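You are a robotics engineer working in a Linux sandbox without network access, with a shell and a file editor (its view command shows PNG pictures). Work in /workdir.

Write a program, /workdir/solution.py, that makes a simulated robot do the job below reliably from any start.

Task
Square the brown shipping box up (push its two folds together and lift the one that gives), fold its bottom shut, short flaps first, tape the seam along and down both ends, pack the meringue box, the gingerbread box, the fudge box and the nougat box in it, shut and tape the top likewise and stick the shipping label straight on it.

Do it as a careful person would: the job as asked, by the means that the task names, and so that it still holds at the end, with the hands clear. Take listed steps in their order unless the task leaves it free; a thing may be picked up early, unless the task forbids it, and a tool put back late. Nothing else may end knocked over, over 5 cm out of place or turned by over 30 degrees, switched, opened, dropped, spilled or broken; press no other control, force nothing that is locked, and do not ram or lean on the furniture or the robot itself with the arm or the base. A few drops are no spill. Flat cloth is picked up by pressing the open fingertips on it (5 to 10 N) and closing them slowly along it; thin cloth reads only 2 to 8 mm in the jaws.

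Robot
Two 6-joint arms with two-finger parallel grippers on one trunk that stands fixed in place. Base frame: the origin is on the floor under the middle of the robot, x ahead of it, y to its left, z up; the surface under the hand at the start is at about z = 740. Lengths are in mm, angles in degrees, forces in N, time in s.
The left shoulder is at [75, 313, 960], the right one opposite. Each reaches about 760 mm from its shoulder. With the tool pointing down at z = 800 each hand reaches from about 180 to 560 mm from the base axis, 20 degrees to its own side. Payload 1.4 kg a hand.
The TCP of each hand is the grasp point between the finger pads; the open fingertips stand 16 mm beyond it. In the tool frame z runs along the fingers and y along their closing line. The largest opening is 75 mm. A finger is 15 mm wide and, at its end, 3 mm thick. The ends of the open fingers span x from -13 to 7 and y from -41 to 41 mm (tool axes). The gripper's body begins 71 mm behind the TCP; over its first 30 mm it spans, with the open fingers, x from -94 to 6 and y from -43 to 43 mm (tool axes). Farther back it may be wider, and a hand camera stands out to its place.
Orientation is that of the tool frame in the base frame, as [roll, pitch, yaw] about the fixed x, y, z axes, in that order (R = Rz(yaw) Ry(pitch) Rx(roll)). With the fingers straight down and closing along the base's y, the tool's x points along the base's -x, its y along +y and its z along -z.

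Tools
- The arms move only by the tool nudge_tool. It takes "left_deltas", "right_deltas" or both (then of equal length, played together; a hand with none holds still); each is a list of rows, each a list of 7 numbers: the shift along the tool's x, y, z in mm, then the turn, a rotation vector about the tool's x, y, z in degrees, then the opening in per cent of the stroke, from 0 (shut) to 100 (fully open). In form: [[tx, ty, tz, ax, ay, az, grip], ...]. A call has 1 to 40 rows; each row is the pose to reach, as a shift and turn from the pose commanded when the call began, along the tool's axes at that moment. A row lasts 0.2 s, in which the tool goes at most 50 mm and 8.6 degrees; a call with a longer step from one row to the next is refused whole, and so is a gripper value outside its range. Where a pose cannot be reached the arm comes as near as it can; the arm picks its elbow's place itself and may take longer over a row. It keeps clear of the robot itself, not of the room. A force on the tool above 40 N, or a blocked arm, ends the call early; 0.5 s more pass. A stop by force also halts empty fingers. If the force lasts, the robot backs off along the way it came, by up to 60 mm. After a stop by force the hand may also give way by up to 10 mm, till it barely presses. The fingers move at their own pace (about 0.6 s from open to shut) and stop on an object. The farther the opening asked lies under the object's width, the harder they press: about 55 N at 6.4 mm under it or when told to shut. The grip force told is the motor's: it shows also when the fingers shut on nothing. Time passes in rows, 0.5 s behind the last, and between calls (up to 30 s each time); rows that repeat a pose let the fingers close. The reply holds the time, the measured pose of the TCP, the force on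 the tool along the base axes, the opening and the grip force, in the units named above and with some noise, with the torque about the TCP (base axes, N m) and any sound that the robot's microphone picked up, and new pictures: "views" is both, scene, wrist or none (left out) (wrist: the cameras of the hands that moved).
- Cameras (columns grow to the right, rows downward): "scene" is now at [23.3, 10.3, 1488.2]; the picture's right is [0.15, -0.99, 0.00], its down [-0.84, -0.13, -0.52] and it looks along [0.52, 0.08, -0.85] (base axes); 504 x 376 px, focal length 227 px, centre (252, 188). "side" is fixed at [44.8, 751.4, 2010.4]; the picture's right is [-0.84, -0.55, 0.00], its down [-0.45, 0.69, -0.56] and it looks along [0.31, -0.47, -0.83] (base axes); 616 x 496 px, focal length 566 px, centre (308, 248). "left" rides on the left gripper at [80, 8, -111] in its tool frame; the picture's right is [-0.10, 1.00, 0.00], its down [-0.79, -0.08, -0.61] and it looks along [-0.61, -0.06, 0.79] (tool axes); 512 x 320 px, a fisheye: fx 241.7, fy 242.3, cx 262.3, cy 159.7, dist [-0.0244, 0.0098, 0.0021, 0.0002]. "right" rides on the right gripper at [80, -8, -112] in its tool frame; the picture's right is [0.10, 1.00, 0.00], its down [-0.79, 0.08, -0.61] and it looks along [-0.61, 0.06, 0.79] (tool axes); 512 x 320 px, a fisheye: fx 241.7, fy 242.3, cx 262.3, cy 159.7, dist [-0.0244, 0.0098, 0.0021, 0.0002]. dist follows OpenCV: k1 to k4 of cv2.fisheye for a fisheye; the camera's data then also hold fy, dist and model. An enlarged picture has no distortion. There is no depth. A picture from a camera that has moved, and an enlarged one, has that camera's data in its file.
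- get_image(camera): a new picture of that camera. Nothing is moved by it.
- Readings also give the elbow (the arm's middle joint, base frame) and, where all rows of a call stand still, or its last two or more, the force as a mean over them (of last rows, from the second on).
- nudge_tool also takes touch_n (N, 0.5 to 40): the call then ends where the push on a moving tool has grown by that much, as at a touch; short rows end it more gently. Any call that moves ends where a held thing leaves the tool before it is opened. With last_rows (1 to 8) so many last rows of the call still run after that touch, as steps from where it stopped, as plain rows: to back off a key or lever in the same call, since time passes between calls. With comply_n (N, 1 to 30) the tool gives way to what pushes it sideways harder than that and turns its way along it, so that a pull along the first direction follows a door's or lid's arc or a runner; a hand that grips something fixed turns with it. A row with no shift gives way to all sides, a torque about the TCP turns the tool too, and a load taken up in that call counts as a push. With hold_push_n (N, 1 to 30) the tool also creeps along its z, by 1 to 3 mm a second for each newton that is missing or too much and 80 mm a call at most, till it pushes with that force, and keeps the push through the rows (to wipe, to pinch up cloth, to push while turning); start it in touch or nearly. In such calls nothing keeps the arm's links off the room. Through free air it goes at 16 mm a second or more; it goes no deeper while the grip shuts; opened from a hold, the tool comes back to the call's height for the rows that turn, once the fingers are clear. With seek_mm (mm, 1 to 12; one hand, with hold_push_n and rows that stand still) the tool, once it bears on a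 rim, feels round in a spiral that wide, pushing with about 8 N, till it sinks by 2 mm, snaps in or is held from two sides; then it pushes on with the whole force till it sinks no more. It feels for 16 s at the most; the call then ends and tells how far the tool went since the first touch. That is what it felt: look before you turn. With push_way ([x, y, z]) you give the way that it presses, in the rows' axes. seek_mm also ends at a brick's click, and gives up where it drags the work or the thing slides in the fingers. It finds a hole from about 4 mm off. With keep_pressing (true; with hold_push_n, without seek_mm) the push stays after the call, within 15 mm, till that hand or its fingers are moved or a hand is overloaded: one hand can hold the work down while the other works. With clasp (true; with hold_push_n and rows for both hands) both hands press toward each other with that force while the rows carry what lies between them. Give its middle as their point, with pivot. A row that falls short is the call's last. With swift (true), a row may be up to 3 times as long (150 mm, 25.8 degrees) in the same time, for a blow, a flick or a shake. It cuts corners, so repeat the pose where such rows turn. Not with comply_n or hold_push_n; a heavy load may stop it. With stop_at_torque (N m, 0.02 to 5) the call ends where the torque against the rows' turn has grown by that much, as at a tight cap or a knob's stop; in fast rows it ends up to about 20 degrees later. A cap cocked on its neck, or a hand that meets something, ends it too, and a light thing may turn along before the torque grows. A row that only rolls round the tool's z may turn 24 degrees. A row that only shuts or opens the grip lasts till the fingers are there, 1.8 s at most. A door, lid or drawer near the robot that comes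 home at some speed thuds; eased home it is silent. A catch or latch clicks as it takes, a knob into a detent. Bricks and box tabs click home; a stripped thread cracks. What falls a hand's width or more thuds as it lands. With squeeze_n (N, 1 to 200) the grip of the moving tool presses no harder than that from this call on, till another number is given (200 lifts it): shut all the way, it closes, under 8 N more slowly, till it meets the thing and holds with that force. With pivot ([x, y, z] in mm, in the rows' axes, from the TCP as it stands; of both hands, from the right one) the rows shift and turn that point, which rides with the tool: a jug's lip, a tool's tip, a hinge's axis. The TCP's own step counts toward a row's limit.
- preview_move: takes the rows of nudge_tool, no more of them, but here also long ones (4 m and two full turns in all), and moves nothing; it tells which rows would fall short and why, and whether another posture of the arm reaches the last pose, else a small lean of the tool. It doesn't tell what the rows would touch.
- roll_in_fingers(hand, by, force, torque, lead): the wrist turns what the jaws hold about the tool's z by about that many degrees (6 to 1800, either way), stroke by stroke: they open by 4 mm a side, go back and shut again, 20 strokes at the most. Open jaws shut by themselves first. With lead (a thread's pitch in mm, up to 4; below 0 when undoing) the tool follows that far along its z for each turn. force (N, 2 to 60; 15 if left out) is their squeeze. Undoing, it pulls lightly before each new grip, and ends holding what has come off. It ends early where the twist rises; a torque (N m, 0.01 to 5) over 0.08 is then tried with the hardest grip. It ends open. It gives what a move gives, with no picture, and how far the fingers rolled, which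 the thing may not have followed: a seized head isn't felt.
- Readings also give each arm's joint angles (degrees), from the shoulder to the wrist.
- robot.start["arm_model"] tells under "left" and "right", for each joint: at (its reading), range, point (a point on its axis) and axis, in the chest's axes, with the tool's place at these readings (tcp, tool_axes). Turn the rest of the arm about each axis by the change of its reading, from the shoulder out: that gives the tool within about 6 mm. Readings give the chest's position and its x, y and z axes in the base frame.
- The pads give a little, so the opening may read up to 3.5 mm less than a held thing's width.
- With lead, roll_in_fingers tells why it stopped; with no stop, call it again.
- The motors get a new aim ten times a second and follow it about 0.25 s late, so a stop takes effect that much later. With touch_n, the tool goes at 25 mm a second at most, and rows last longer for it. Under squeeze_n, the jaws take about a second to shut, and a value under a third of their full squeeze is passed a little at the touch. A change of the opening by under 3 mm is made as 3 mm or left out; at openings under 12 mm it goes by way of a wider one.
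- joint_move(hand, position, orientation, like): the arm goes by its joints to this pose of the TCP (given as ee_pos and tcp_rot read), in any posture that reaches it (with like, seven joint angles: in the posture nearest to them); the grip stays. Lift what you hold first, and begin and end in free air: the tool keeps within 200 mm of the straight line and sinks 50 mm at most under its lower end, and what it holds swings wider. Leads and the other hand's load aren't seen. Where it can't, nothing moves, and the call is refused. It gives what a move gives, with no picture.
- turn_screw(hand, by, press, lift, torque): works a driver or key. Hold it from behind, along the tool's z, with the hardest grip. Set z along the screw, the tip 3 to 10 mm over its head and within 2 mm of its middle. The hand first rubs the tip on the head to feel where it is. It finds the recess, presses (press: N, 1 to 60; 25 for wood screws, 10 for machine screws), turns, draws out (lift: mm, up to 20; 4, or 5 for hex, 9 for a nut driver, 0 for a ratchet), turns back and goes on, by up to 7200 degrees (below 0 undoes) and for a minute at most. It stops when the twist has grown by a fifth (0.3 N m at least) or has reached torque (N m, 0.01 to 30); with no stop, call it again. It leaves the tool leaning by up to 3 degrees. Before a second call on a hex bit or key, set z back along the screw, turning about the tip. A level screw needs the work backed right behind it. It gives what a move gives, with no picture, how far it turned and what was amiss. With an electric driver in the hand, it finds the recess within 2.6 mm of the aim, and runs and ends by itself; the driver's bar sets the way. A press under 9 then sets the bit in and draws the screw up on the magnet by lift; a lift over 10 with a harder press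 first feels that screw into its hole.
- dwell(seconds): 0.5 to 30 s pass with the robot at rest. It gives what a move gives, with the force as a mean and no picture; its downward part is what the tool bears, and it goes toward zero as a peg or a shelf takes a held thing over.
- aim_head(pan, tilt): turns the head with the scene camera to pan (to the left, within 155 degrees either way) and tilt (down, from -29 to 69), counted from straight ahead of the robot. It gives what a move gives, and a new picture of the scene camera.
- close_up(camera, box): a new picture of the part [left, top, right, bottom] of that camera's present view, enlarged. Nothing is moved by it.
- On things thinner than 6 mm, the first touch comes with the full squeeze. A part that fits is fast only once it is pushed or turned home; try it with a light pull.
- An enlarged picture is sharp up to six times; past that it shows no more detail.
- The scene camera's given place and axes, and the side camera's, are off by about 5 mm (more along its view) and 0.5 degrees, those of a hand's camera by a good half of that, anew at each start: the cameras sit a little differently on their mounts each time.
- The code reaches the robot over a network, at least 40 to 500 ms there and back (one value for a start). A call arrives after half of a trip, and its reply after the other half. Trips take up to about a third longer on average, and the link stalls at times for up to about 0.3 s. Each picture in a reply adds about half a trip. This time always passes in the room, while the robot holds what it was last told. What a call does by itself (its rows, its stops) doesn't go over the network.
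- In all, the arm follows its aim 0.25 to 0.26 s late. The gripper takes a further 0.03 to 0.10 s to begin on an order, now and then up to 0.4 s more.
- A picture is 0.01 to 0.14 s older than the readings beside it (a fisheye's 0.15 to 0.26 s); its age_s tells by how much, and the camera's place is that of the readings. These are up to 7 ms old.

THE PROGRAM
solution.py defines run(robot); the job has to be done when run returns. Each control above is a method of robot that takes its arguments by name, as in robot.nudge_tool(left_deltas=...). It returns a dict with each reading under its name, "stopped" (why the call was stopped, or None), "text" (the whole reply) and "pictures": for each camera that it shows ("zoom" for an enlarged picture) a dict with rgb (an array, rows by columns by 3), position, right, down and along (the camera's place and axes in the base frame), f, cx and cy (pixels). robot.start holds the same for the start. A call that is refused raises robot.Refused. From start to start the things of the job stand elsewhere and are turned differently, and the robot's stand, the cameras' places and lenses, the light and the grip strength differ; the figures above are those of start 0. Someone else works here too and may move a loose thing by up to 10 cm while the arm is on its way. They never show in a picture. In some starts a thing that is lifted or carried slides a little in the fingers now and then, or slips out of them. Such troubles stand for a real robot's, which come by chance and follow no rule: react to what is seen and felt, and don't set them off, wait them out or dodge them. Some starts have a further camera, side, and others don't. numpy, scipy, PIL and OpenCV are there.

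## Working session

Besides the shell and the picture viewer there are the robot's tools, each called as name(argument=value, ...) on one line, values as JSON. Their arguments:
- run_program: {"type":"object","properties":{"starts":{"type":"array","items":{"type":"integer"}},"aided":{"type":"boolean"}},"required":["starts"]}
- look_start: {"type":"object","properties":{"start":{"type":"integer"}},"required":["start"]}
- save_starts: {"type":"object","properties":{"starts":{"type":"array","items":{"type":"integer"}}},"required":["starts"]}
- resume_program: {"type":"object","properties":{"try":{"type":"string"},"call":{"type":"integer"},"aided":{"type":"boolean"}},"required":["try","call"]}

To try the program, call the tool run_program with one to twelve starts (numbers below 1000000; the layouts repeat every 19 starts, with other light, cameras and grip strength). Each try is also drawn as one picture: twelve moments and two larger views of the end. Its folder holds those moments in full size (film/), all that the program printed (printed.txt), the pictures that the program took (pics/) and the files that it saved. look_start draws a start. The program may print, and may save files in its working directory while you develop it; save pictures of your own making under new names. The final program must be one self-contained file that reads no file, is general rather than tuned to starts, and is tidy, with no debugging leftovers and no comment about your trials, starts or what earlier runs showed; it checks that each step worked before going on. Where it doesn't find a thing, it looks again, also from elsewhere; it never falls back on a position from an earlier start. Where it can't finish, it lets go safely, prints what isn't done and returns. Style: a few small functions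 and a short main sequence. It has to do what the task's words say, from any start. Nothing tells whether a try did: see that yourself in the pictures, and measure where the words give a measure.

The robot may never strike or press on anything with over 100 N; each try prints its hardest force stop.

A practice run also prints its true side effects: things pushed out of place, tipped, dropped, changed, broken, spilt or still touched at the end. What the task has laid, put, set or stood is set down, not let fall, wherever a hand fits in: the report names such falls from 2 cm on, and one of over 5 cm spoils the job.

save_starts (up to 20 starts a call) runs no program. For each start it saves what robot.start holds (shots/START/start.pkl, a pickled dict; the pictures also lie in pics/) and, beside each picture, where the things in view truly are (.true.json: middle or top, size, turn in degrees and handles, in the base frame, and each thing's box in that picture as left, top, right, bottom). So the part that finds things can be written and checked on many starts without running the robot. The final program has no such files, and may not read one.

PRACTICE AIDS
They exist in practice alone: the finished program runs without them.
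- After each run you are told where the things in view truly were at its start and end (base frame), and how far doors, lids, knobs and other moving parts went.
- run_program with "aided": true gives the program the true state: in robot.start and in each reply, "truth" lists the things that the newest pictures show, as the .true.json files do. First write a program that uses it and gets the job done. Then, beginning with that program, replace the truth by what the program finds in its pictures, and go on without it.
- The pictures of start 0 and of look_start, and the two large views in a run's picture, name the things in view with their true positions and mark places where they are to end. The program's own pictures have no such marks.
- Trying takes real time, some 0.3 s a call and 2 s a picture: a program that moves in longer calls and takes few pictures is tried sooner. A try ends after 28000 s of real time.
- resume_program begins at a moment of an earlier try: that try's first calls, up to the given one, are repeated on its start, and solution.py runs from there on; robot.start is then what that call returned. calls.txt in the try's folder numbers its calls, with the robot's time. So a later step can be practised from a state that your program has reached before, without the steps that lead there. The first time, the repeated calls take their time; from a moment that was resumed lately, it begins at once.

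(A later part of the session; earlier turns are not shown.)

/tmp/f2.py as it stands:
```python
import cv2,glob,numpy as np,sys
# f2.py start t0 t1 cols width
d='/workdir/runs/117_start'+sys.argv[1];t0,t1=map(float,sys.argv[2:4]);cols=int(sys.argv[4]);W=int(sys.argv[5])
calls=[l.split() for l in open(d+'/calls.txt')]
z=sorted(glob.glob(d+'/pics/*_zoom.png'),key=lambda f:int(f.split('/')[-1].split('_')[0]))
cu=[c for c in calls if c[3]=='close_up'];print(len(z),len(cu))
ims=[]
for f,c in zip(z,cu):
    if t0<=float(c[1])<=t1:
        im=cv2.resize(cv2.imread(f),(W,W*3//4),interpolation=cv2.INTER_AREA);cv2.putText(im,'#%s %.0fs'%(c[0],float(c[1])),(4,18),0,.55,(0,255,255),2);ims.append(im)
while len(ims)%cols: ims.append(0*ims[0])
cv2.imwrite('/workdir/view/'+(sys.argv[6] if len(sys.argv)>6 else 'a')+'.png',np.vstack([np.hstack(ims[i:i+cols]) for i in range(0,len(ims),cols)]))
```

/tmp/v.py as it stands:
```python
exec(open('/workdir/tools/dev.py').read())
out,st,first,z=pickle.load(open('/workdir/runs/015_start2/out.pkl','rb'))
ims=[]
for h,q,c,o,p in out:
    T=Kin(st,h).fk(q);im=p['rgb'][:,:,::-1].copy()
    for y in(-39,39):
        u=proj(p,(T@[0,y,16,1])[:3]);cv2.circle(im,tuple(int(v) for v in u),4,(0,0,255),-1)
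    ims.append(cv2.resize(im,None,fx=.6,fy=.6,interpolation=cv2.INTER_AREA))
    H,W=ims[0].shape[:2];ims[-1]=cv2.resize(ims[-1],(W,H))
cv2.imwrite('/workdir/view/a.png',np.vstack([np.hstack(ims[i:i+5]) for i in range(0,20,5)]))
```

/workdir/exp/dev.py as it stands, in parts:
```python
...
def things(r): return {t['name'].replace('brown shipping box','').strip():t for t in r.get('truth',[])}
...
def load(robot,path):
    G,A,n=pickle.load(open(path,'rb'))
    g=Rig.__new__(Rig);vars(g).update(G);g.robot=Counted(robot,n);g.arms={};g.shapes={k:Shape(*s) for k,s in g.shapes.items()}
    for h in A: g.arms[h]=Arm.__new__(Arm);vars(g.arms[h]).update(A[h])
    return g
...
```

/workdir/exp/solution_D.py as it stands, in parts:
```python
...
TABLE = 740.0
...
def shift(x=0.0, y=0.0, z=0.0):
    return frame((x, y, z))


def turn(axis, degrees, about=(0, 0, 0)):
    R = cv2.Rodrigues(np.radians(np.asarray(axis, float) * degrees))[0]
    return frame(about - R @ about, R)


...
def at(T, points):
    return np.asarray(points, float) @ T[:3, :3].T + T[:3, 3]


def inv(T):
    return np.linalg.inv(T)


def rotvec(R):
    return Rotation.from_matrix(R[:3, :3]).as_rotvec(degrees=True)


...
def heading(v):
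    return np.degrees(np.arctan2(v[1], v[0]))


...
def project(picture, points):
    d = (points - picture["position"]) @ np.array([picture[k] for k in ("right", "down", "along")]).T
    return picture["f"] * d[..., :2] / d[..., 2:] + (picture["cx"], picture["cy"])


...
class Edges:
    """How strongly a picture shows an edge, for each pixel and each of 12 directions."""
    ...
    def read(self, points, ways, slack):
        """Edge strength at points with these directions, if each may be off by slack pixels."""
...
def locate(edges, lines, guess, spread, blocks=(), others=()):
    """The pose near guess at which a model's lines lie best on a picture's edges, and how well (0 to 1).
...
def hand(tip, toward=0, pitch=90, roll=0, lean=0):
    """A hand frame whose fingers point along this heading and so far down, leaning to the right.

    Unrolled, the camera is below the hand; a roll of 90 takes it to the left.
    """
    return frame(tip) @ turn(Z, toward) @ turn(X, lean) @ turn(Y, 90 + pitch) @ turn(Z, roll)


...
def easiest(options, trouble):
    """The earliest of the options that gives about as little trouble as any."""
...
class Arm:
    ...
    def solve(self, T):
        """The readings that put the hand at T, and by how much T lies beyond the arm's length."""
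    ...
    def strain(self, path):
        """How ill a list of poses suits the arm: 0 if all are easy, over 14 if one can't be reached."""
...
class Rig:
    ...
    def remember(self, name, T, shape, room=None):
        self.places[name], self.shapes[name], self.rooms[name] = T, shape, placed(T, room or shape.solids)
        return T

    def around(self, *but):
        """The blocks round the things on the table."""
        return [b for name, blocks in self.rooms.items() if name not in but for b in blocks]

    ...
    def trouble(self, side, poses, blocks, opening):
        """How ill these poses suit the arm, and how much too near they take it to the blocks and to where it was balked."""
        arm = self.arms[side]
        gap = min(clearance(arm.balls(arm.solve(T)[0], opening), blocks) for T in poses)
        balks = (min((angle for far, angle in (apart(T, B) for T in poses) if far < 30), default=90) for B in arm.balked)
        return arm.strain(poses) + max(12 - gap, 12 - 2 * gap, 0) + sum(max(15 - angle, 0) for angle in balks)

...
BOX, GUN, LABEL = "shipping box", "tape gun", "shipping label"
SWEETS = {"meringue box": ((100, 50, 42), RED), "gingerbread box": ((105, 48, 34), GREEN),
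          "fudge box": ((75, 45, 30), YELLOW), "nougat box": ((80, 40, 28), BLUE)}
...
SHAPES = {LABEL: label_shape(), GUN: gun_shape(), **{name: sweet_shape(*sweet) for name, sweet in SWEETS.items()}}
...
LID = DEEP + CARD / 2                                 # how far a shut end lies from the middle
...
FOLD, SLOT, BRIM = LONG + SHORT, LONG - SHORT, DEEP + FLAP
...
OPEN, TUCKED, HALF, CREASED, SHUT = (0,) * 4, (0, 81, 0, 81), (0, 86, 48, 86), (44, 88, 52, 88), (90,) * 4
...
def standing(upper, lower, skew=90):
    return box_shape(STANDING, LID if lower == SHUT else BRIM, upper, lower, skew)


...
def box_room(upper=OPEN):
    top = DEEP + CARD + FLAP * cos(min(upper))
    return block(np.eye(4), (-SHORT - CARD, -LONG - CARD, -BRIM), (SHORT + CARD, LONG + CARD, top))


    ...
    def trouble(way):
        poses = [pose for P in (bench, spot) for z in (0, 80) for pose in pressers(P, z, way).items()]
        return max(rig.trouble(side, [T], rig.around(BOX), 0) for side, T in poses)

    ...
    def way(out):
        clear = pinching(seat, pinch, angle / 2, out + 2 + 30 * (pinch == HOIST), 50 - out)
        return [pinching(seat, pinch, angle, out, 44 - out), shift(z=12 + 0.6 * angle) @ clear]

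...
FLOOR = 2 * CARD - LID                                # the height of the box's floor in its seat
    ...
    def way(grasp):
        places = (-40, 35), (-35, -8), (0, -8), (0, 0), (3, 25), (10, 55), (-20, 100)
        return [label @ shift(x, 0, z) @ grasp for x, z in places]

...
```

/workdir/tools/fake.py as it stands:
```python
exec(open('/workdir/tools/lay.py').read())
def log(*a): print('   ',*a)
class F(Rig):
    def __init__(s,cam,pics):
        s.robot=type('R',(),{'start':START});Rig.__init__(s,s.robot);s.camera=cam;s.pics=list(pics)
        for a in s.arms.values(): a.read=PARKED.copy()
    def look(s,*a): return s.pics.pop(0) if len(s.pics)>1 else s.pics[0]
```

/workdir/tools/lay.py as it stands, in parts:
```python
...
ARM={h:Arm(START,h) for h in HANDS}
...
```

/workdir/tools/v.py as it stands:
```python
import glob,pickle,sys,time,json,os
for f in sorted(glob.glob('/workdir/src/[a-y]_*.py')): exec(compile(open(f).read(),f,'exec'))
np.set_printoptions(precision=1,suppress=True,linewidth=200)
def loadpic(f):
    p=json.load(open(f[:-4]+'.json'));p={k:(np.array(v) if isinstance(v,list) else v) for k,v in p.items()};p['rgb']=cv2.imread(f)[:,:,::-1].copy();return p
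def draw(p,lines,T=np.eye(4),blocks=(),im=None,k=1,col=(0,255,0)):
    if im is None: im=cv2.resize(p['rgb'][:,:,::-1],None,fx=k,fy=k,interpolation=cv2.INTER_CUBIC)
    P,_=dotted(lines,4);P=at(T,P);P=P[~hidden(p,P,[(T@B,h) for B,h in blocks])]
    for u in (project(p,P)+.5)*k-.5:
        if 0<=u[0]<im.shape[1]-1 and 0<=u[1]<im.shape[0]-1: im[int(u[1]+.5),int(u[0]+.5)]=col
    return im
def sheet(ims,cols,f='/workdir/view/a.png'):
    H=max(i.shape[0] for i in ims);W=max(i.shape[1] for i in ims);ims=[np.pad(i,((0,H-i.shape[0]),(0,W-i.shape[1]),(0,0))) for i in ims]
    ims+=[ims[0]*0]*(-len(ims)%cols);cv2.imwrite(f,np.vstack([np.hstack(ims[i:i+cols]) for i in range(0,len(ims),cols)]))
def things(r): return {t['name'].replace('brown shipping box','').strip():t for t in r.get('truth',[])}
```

View /workdir/view/d.png

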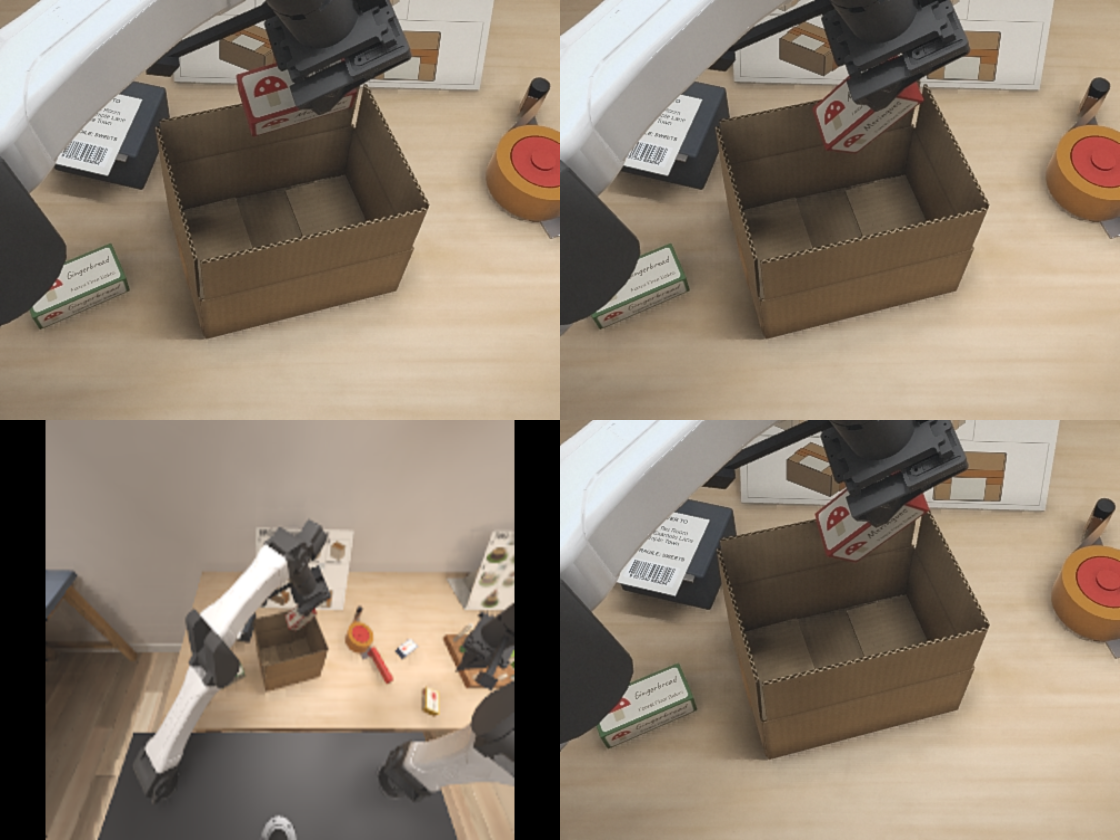

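View /workdir/view/a.png

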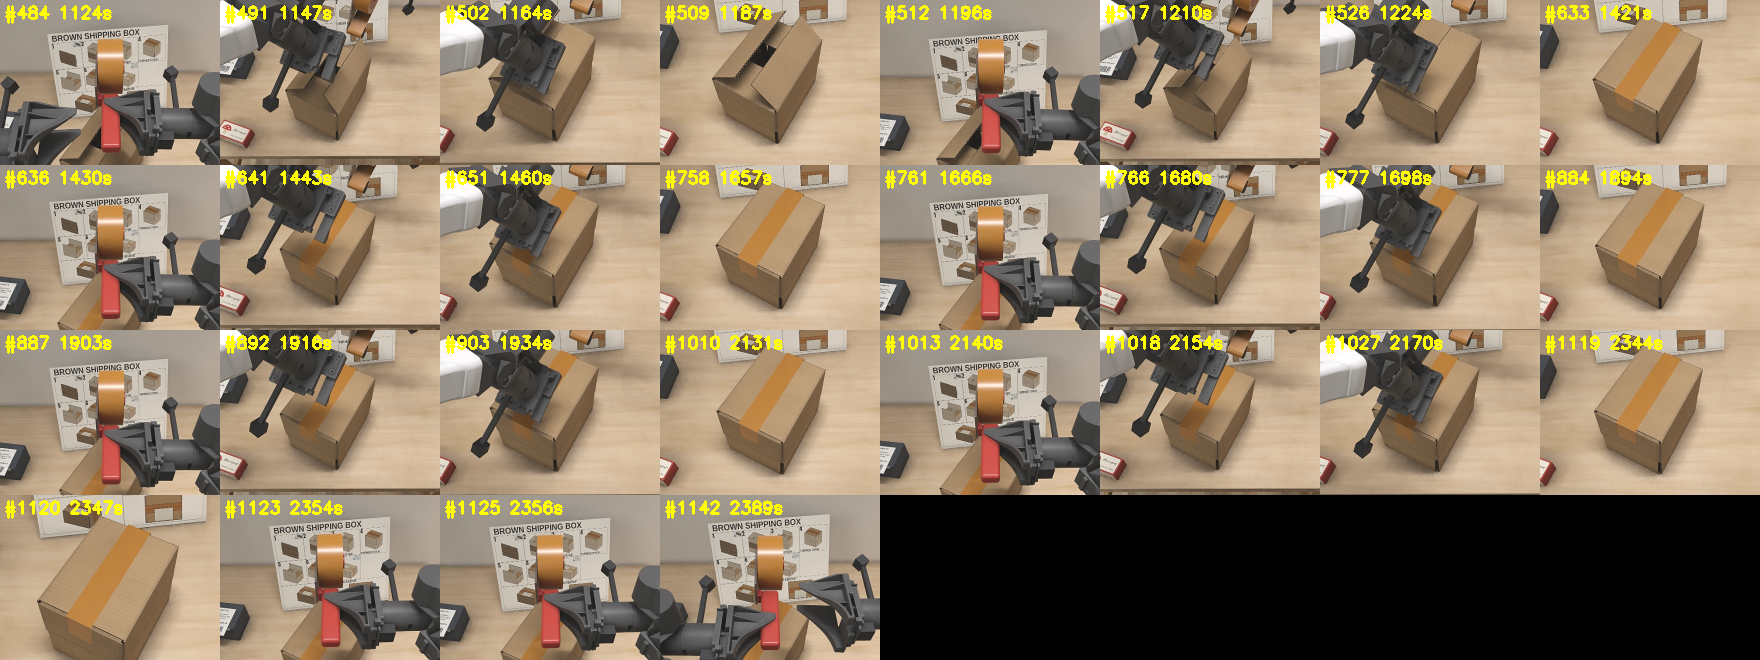

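View /workdir/view/b.png

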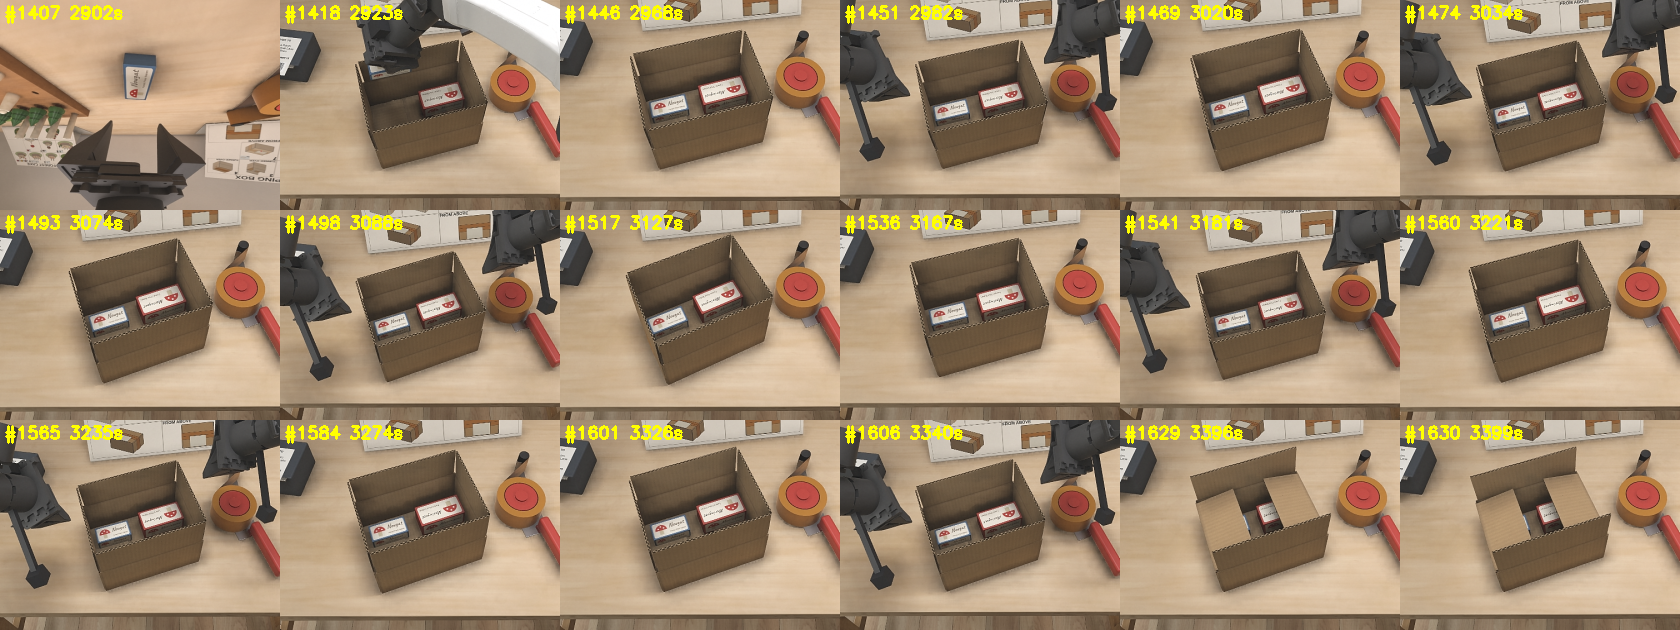

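View /workdir/view/c.png

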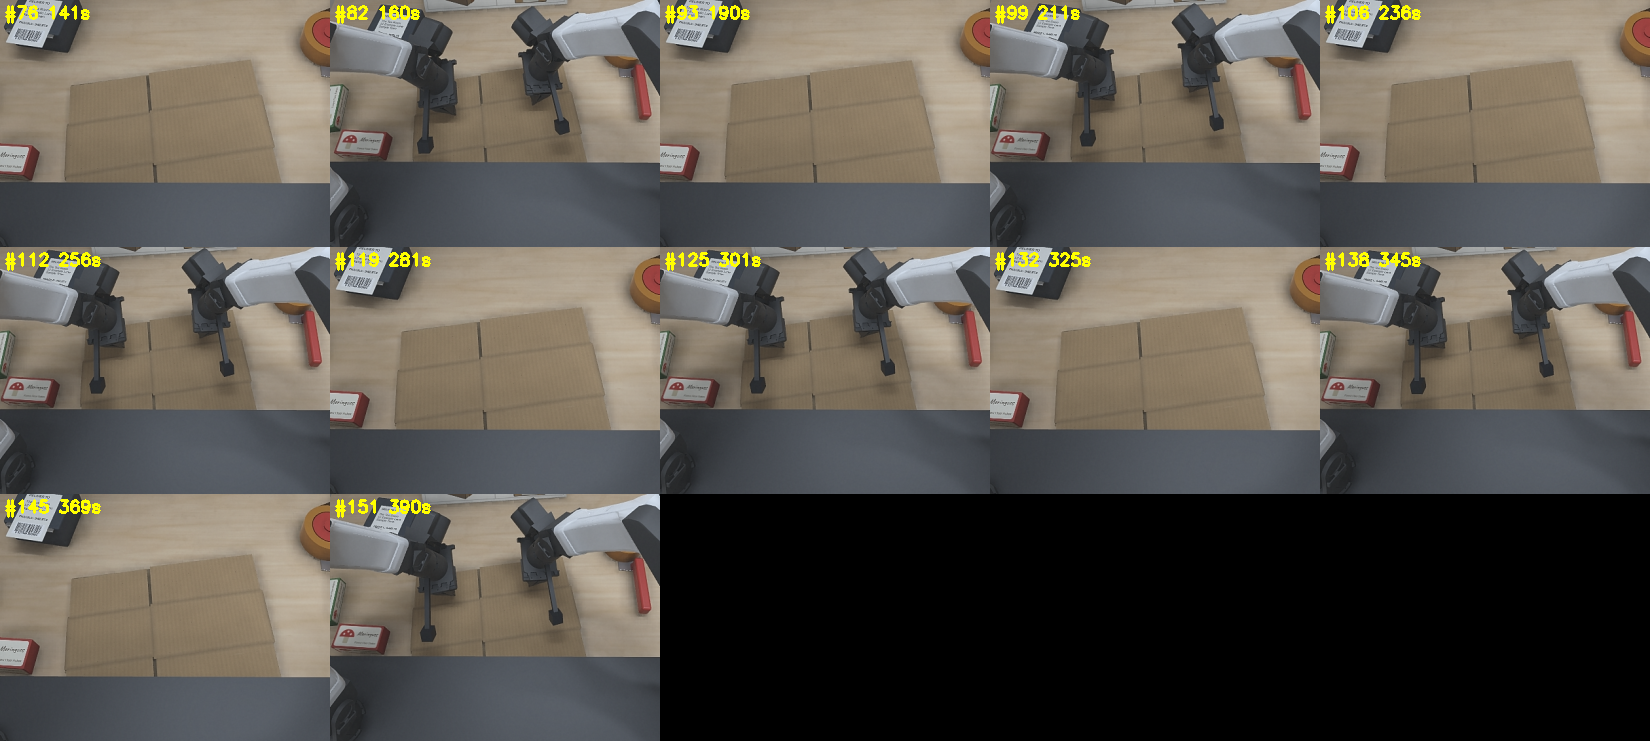

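```bash
cd /workdir; sed -n '683,690p;715,735p' runs/117_start386/calls.txt | awk '{printf "%s:%s ", $1,$2} END{print ""}'; grep -h "down!" -B1 -A3 runs/116_start*/log.txt | grep "^\[" | awk '{for(i=1;i<=NF;i++) if($i=="L") printf "%s,%s ", $(i-2),$(i-1)} END{print ""}' | cut -c1-900; cat tools/lay.py | head -20; cat > /tmp/h1.py <<'EOF'
exec(open('/workdir/tools/fake.py').read())
import json
d='/workdir/runs/117_start386/pics/'
def pic(n):
    j=json.load(open(d+f'{n}_zoom.json'));p={k:np.array(v) if isinstance(v,list) else v for k,v in j.items()};p['rgb']=cv2.imread(d+f'{n}_zoom.png')[:,:,::-1].copy();return p
print(json.load(open(d+'739_zoom.json')))
EOF
python3 /tmp/h1.py
```

```text
683:1345.5 684:1348.0 685:1349.2 686:1350.8 687:1351.8 688:1355.2 689:1359.9 690:1364.0 715:1410.8 716:1413.0 717:1414.5 718:1415.5 719:1416.6 720:1418.0 721:1419.2 722:1422.2 723:1424.1 724:1425.2 725:1426.2 726:1427.7 727:1429.3 728:1430.5 729:1431.5 730:1433.7 731:1435.3 732:1437.0 733:1438.0 734:1442.3 735:1447.0 
18,1 18,1 21,3 21,3 17,1 17,1 21,3 21,3 18,1 18,1 18,0 18,0 20,3 20,3 18,1 18,1 23,3 23,3 18,0 18,0 21,3 21,3 17,0 17,0 22,3 22,3 18,1 18,1 21,3 21,3 18,0 18,0 21,3 21,3 17,0 17,0 22,3 22,3 18,1 18,1 22,3 22,3 17,0 17,0 21,2 21,2 
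exec(open('/workdir/tools/v.py').read())
def log(*a): pass
FL={0:(466,5,-29),1:(478,100,0),2:(366,55,7),3:(444,-25,11),4:(378,-50,0),5:(374,-71,28),6:(359,-114,-29),7:(514,104,-13),8:(426,-157,13),9:(438,53,-34),10:(271,66,8),11:(428,50,0),12:(447,-40,16),13:(347,32,-1),14:(466,-9,17),15:(428,50,0),16:(486,-31,-4),17:(469,-58,16),18:(378,50,0)}
def truth(n):
    T={}
    for f in glob.glob(f'/workdir/shots/{n}/pics/*.true.json'):
        d=json.load(open(f))
        for t in (d if isinstance(d,list) else d['things']): T[t['name']]=t
    return T
START=pickle.load(open('/workdir/shots/1/start.pkl','rb'))
ARM={h:Arm(START,h) for h in HANDS}
def bench(n): return shift(*FL[n][:2],TABLE)@turn(Z,FL[n][2])
{'position': [28.2, 0.1, 1492.8], 'right': [0.0014, -1.0, 0.0], 'down': [-0.8187, -0.0012, -0.5742], 'along': [0.5742, 0.0008, -0.8187], 'f': 638.5, 'cx': 228.0, 'cy': 134.0, 'age_s': 0.036}
```

```bash
cd /workdir && cat > /tmp/h1.py <<'EOF'
exec(open('/workdir/tools/fake.py').read())
import json
def pic(s,n):
    d=f'/workdir/runs/117_start{s}/pics/'
    j=json.load(open(d+f'{n}_zoom.json'));p={k:np.array(v) if isinstance(v,list) else v for k,v in j.items()};p['rgb']=cv2.imread(d+f'{n}_zoom.png')[:,:,::-1].copy();return p
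def draw(p,lines,T,im,c):
    for l in lines:
        a,b=project(p,at(T,np.array(l)))*2;cv2.line(im,tuple(a.astype(int)),tuple(b.astype(int)),c,1,cv2.LINE_AA)
ims=[];name='meringue box';shape=standing(OPEN,SHUT);arm=ARM['left']
for n0,n,gp in ((722,739,63),(754,772,86),(854,872,86)):
    p0=pic(386,n0);seat,fit=locate(Edges(p0),shape.lines,shift(412,-25,TABLE+LID)@turn(Z,14),(25,30,0,0,0,8),shape.solids)
    print(n,seat[:3,3],heading(seat[:3,0]),fit)
    p=pic(386,n);im=cv2.resize(p['rgb'][:,:,::-1],None,fx=2,fy=2)
    grasp=hand((50-34,0,23),0,gp);base=seat@turn(Z,-90);row=38
    pitch=np.clip(gp,53,63);ends=at(hand((0,0,0),0,pitch)@inv(grasp),[(-50,0,0),(50,0,0)])
    def pose(height, back=0, slant=0):
        tip = (68 - 1.1 * (pitch - 57) - back, row, height + 3 - ends[:, 2].min())
        T = base @ hand(tip, 0, pitch, lean=8 * np.sign(row))
        return turn(np.cross(T[:3, 3] - arm.pivots[0], Z) * (1, 1, 0) / 450, slant, T[:3, 3]) @ T
    print([round(arm.strain(pose(BRIM+20,20,s))) for s in (0,5,10,15,20)],[round(arm.strain(pose(BRIM-45,4,s/3))) for s in (0,5,10,15,20)])
    slant = easiest((0, 5, 10, 15, 20), lambda slant: arm.strain(pose(BRIM + 20, 20, slant)))
    for T in (pose(BRIM + 20, 20, slant), pose(BRIM - 45, 4, slant / 3), pose(BRIM - 110), pose(FLOOR + 12)): print('   ',arm.solve(T)[0].round(),round(arm.solve(T)[1]))
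    S=pose(BRIM+20,20,slant)@inv(grasp)
    draw(p,shape.lines,seat,im,(0,255,0));draw(p,SHAPES[name].lines,S,im,(255,255,0))
    ims.append(im[:440,150:750])
cv2.imwrite('/workdir/view/a.png',np.hstack(ims))
EOF
python3 /tmp/h1.py; python3 /tmp/f2.py 396 1330 1420 5 330 b;  python3 /tmp/f2.py 385 1800 1960 6 280 c; python3 -c "
import cv2,numpy as np
b,c=[cv2.imread('/workdir/view/%s.png'%k) for k in 'bc'];cv2.imwrite('/workdir/view/b.png',np.vstack([b,c[:,:1650]]))"; awk '$2>1360 && $2<1390' runs/117_start396/calls.txt | awk '{printf "%s:%s:%s ", $1,$2,substr($4,1,2)} END{print ""}'; awk '$2>1860 && $2<1900' runs/117_start385/calls.txt | awk '{printf "%s:%s:%s ", $1,$2,substr($4,1,2)} END{print ""}'
```

```text
739 [412.  -28.6 792.5] 14.924998402920478 0.47942847
[0, 0, 0, 0, 0] [0, 0, 0, 0, 0]
    easiest 0 0 0.0
    [ 42.  47.  40.  67.  82. -33.] 0
    [ 43.  47.  53.  52.  82. -32.] 0
    [ 43.  50.  64.  39.  82. -32.] 0
    [ 43.  53.  70.  30.  82. -32.] 0
772 [411.9 -28.9 792.5] 14.856303378114657 0.47901076
[15, 0, 0, 0, 0] [0, 0, 0, 0, 0]
    easiest 1 5 1.6
    [ 42.  38.  51.  58.  82. -33.] 0
    [ 43.  45.  53.  53.  82. -32.] 0
    [ 43.  49.  60.  44.  82. -32.] 0
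    [ 43.  52.  68.  34.  82. -32.] 0
872 [411.5 -22.2 792.5] 15.240590824757689 0.45238715
[1, 0, 0, 0, 0] [0, 0, 0, 0, 0]
    easiest 0 0 1.0
    [ 41.  50.  29.  75.  81. -34.] 0
    [ 42.  47.  50.  57.  82. -33.] 0
    [ 42.  47.  63.  43.  82. -32.] 0
    [ 42.  50.  70.  33.  82. -32.] 0
120 120
123 123
694:1362.5:nu 695:1362.6:cl 696:1365.4:cl 697:1368.4:nu 698:1371.6:nu 699:1372.8:dw 700:1373.0:cl 701:1375.0:nu 702:1376.0:nu 703:1377.0:nu 704:1378.8:nu 705:1379.8:nu 706:1380.9:nu 707:1381.7:jo 708:1383.2:nu 709:1389.0:nu 
935:1860.4:nu 936:1862.0:nu 937:1863.6:nu 938:1867.5:nu 939:1872.8:nu 940:1874.0:dw 941:1874.1:cl 942:1875.6:dw 943:1875.7:cl 944:1877.8:nu 945:1886.5:nu 946:1888.1:nu 947:1889.1:nu 948:1890.2:nu 949:1891.7:nu 950:1893.5:nu 
```

View /workdir/view/a.png

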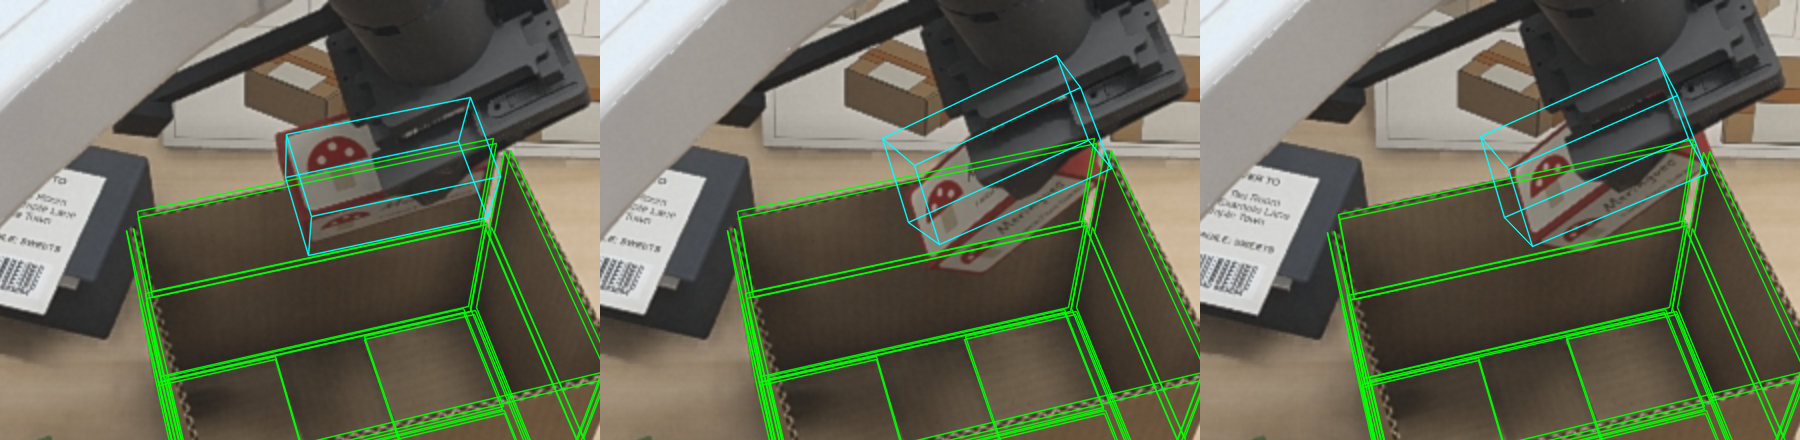

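View /workdir/view/b.png

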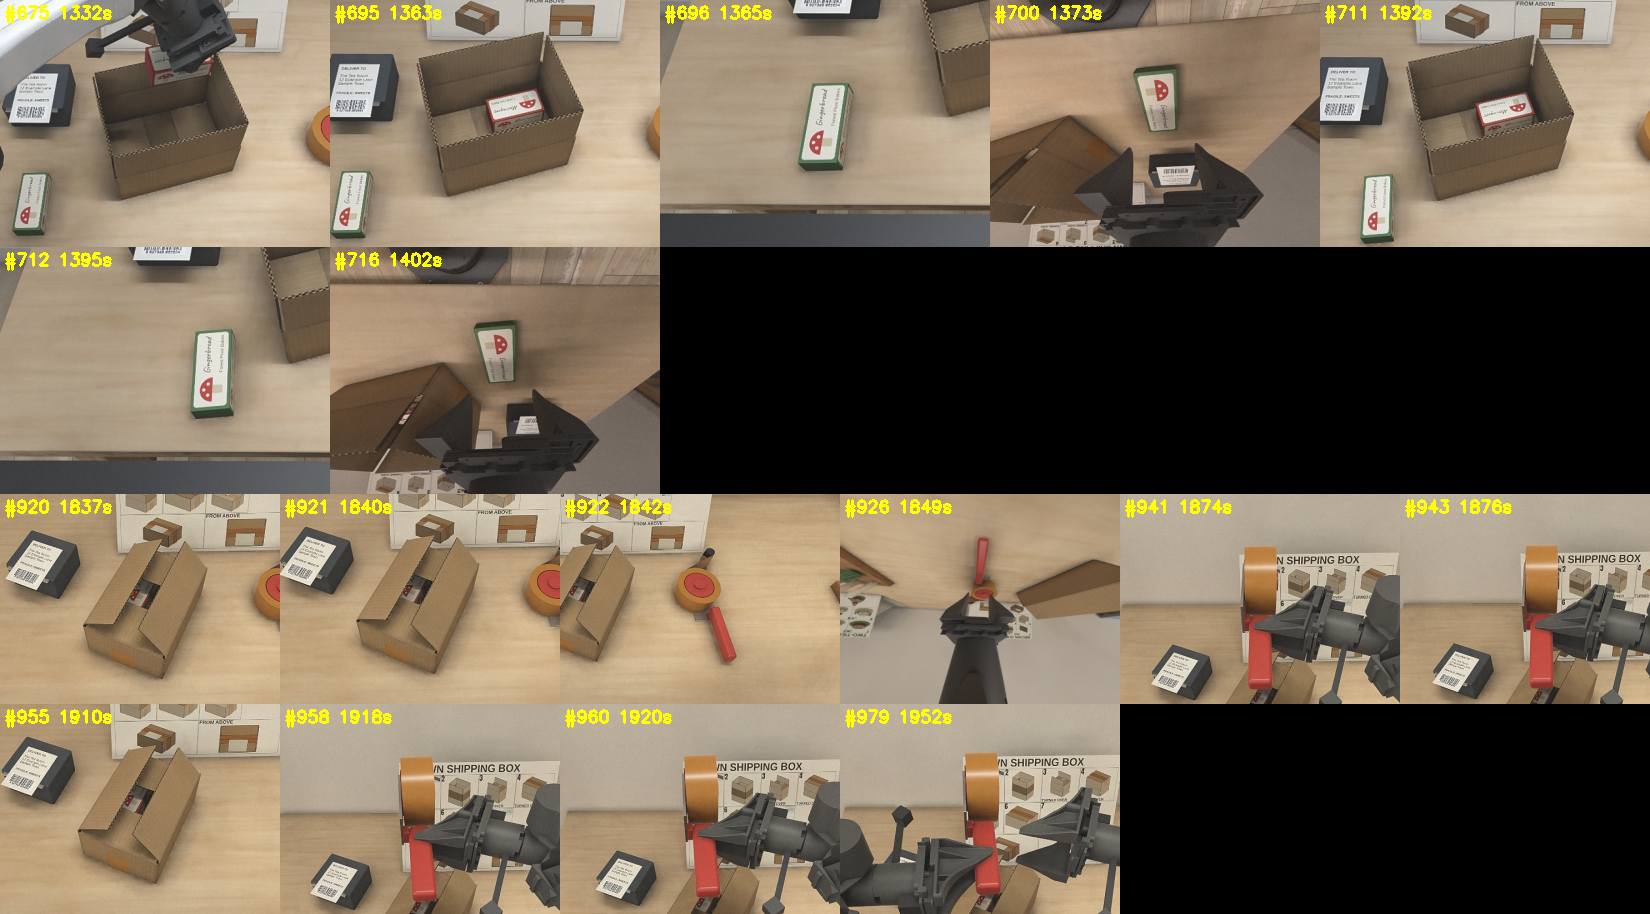

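```bash
cd /workdir && cat > /tmp/h2.py <<'EOF'
exec(open('/tmp/h1.py').read().split('ims=[]')[0])
def log(*a): pass
def scene(things,box):
    g=F(START['pictures']['scene'],[None])
    for k,(x,y,a) in things.items(): g.remember(k,shift(x,y,TABLE+SHAPES[k].level)@turn(Z,a),SHAPES[k])
    g.remember(BOX,shift(box[0],box[1],TABLE+LID)@turn(Z,15),standing(OPEN,SHUT),[box_room()]);return g
def table(g,name,side='left'):
    (length,width,height),_=SWEETS[name]
    def grasp(pitch, lean=0, end=0): return turn(Z, end) @ hand((length / 2 - 34, 0, max(height - 19, 12 + abs(lean) / 5)), 0, pitch, lean=lean)
    O=[(pitch, lean, end, play) for pitch in (57, 63, 51, 70, 45, 78, 39, 86) for lean in (0, 10, -10, 20, -20) for end in (0, 180) for play in (24, 15)];R=[]
    for i,(*way,play) in enumerate(O):
        poses=[shift(z=z)@g.places[name]@grasp(*way) for z in (0,30,60,90)]
        t=g.trouble(side,poses,g.around(name),width+play);R.append((round(1.6*t+abs(way[1])/2+(24-play)/3+8*i/len(O),1),*way,play,round(t),round(g.arms[side].strain(poses))))
    print(sorted(R)[:7])
M,G='meringue box','gingerbread box'
for p in ((255,170,-59),(257,175,-57),(259,180,-56)): table(scene({M:p,G:(362,192,-64),LABEL:(535,182,-15)},(412,-28)),M)
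print();table(scene({G:(362,192,-64),LABEL:(535,182,-15)},(412,-28)),G)
print();table(scene({G:(291,232,1),LABEL:(483,250,0)},(412,-12)),G)
p=pic(386,772);seat=shift(412,-29,TABLE+LID)@turn(Z,15)
S=seat@turn(Z,-90)@shift(40,30,BRIM+20)@turn(Y,-25)
T,fit=locate(Edges(p),SHAPES[M].lines,S,(25,25,25,35,25,12),SHAPES[M].solids);print(fit,(inv(seat@turn(Z,-90))@T)[:3,3],rotvec(inv(seat@turn(Z,-90))@T))
EOF
python3 /tmp/h2.py
```

```text
[(3.0, 70, 0, 0, 24, 0, 0), (np.float64(3.4), 63, 0, 0, 24, 2, 2), (5.0, 78, 0, 0, 24, 0, 0), (5.4, 57, -10, 0, 24, 0, 0), (6.0, 70, 0, 0, 15, 0, 0), (6.4, 63, -10, 0, 24, 0, 0), (np.float64(6.5), 63, 0, 0, 15, 2, 2)]
[(3.0, 70, 0, 0, 24, 0, 0), (5.0, 78, 0, 0, 24, 0, 0), (5.4, 57, -10, 0, 24, 0, 0), (6.0, 70, 0, 0, 15, 0, 0), (np.float64(6.3), 63, 0, 0, 24, 3, 3), (6.4, 63, -10, 0, 24, 0, 0), (8.1, 78, 0, 0, 15, 0, 0)]
[(3.0, 70, 0, 0, 24, 0, 0), (5.0, 78, 0, 0, 24, 0, 0), (5.4, 57, -10, 0, 24, 0, 0), (np.float64(6.0), 63, 0, 0, 24, 3, 3), (6.0, 70, 0, 0, 15, 0, 0), (6.4, 63, -10, 0, 24, 0, 0), (7.0, 86, 0, 0, 24, 0, 0)]

[(0.0, 57, 0, 0, 24, 0, 0), (1.0, 63, 0, 0, 24, 0, 0), (2.0, 51, 0, 0, 24, 0, 0), (3.0, 57, 0, 0, 15, 0, 0), (3.0, 70, 0, 0, 24, 0, 0), (4.0, 45, 0, 0, 24, 0, 0), (4.0, 63, 0, 0, 15, 0, 0)]

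[(5.0, 78, 0, 0, 24, 0, 0), (7.0, 86, 0, 0, 24, 0, 0), (8.1, 78, 0, 0, 15, 0, 0), (10.1, 86, 0, 0, 15, 0, 0), (10.2, 78, 10, 0, 24, 0, 0), (10.4, 78, -10, 0, 24, 0, 0), (12.2, 86, 10, 0, 24, 0, 0)]
0.70816934 [ 48.7  46.2 150.1] [ 15.6 -54.6  -2. ]
```

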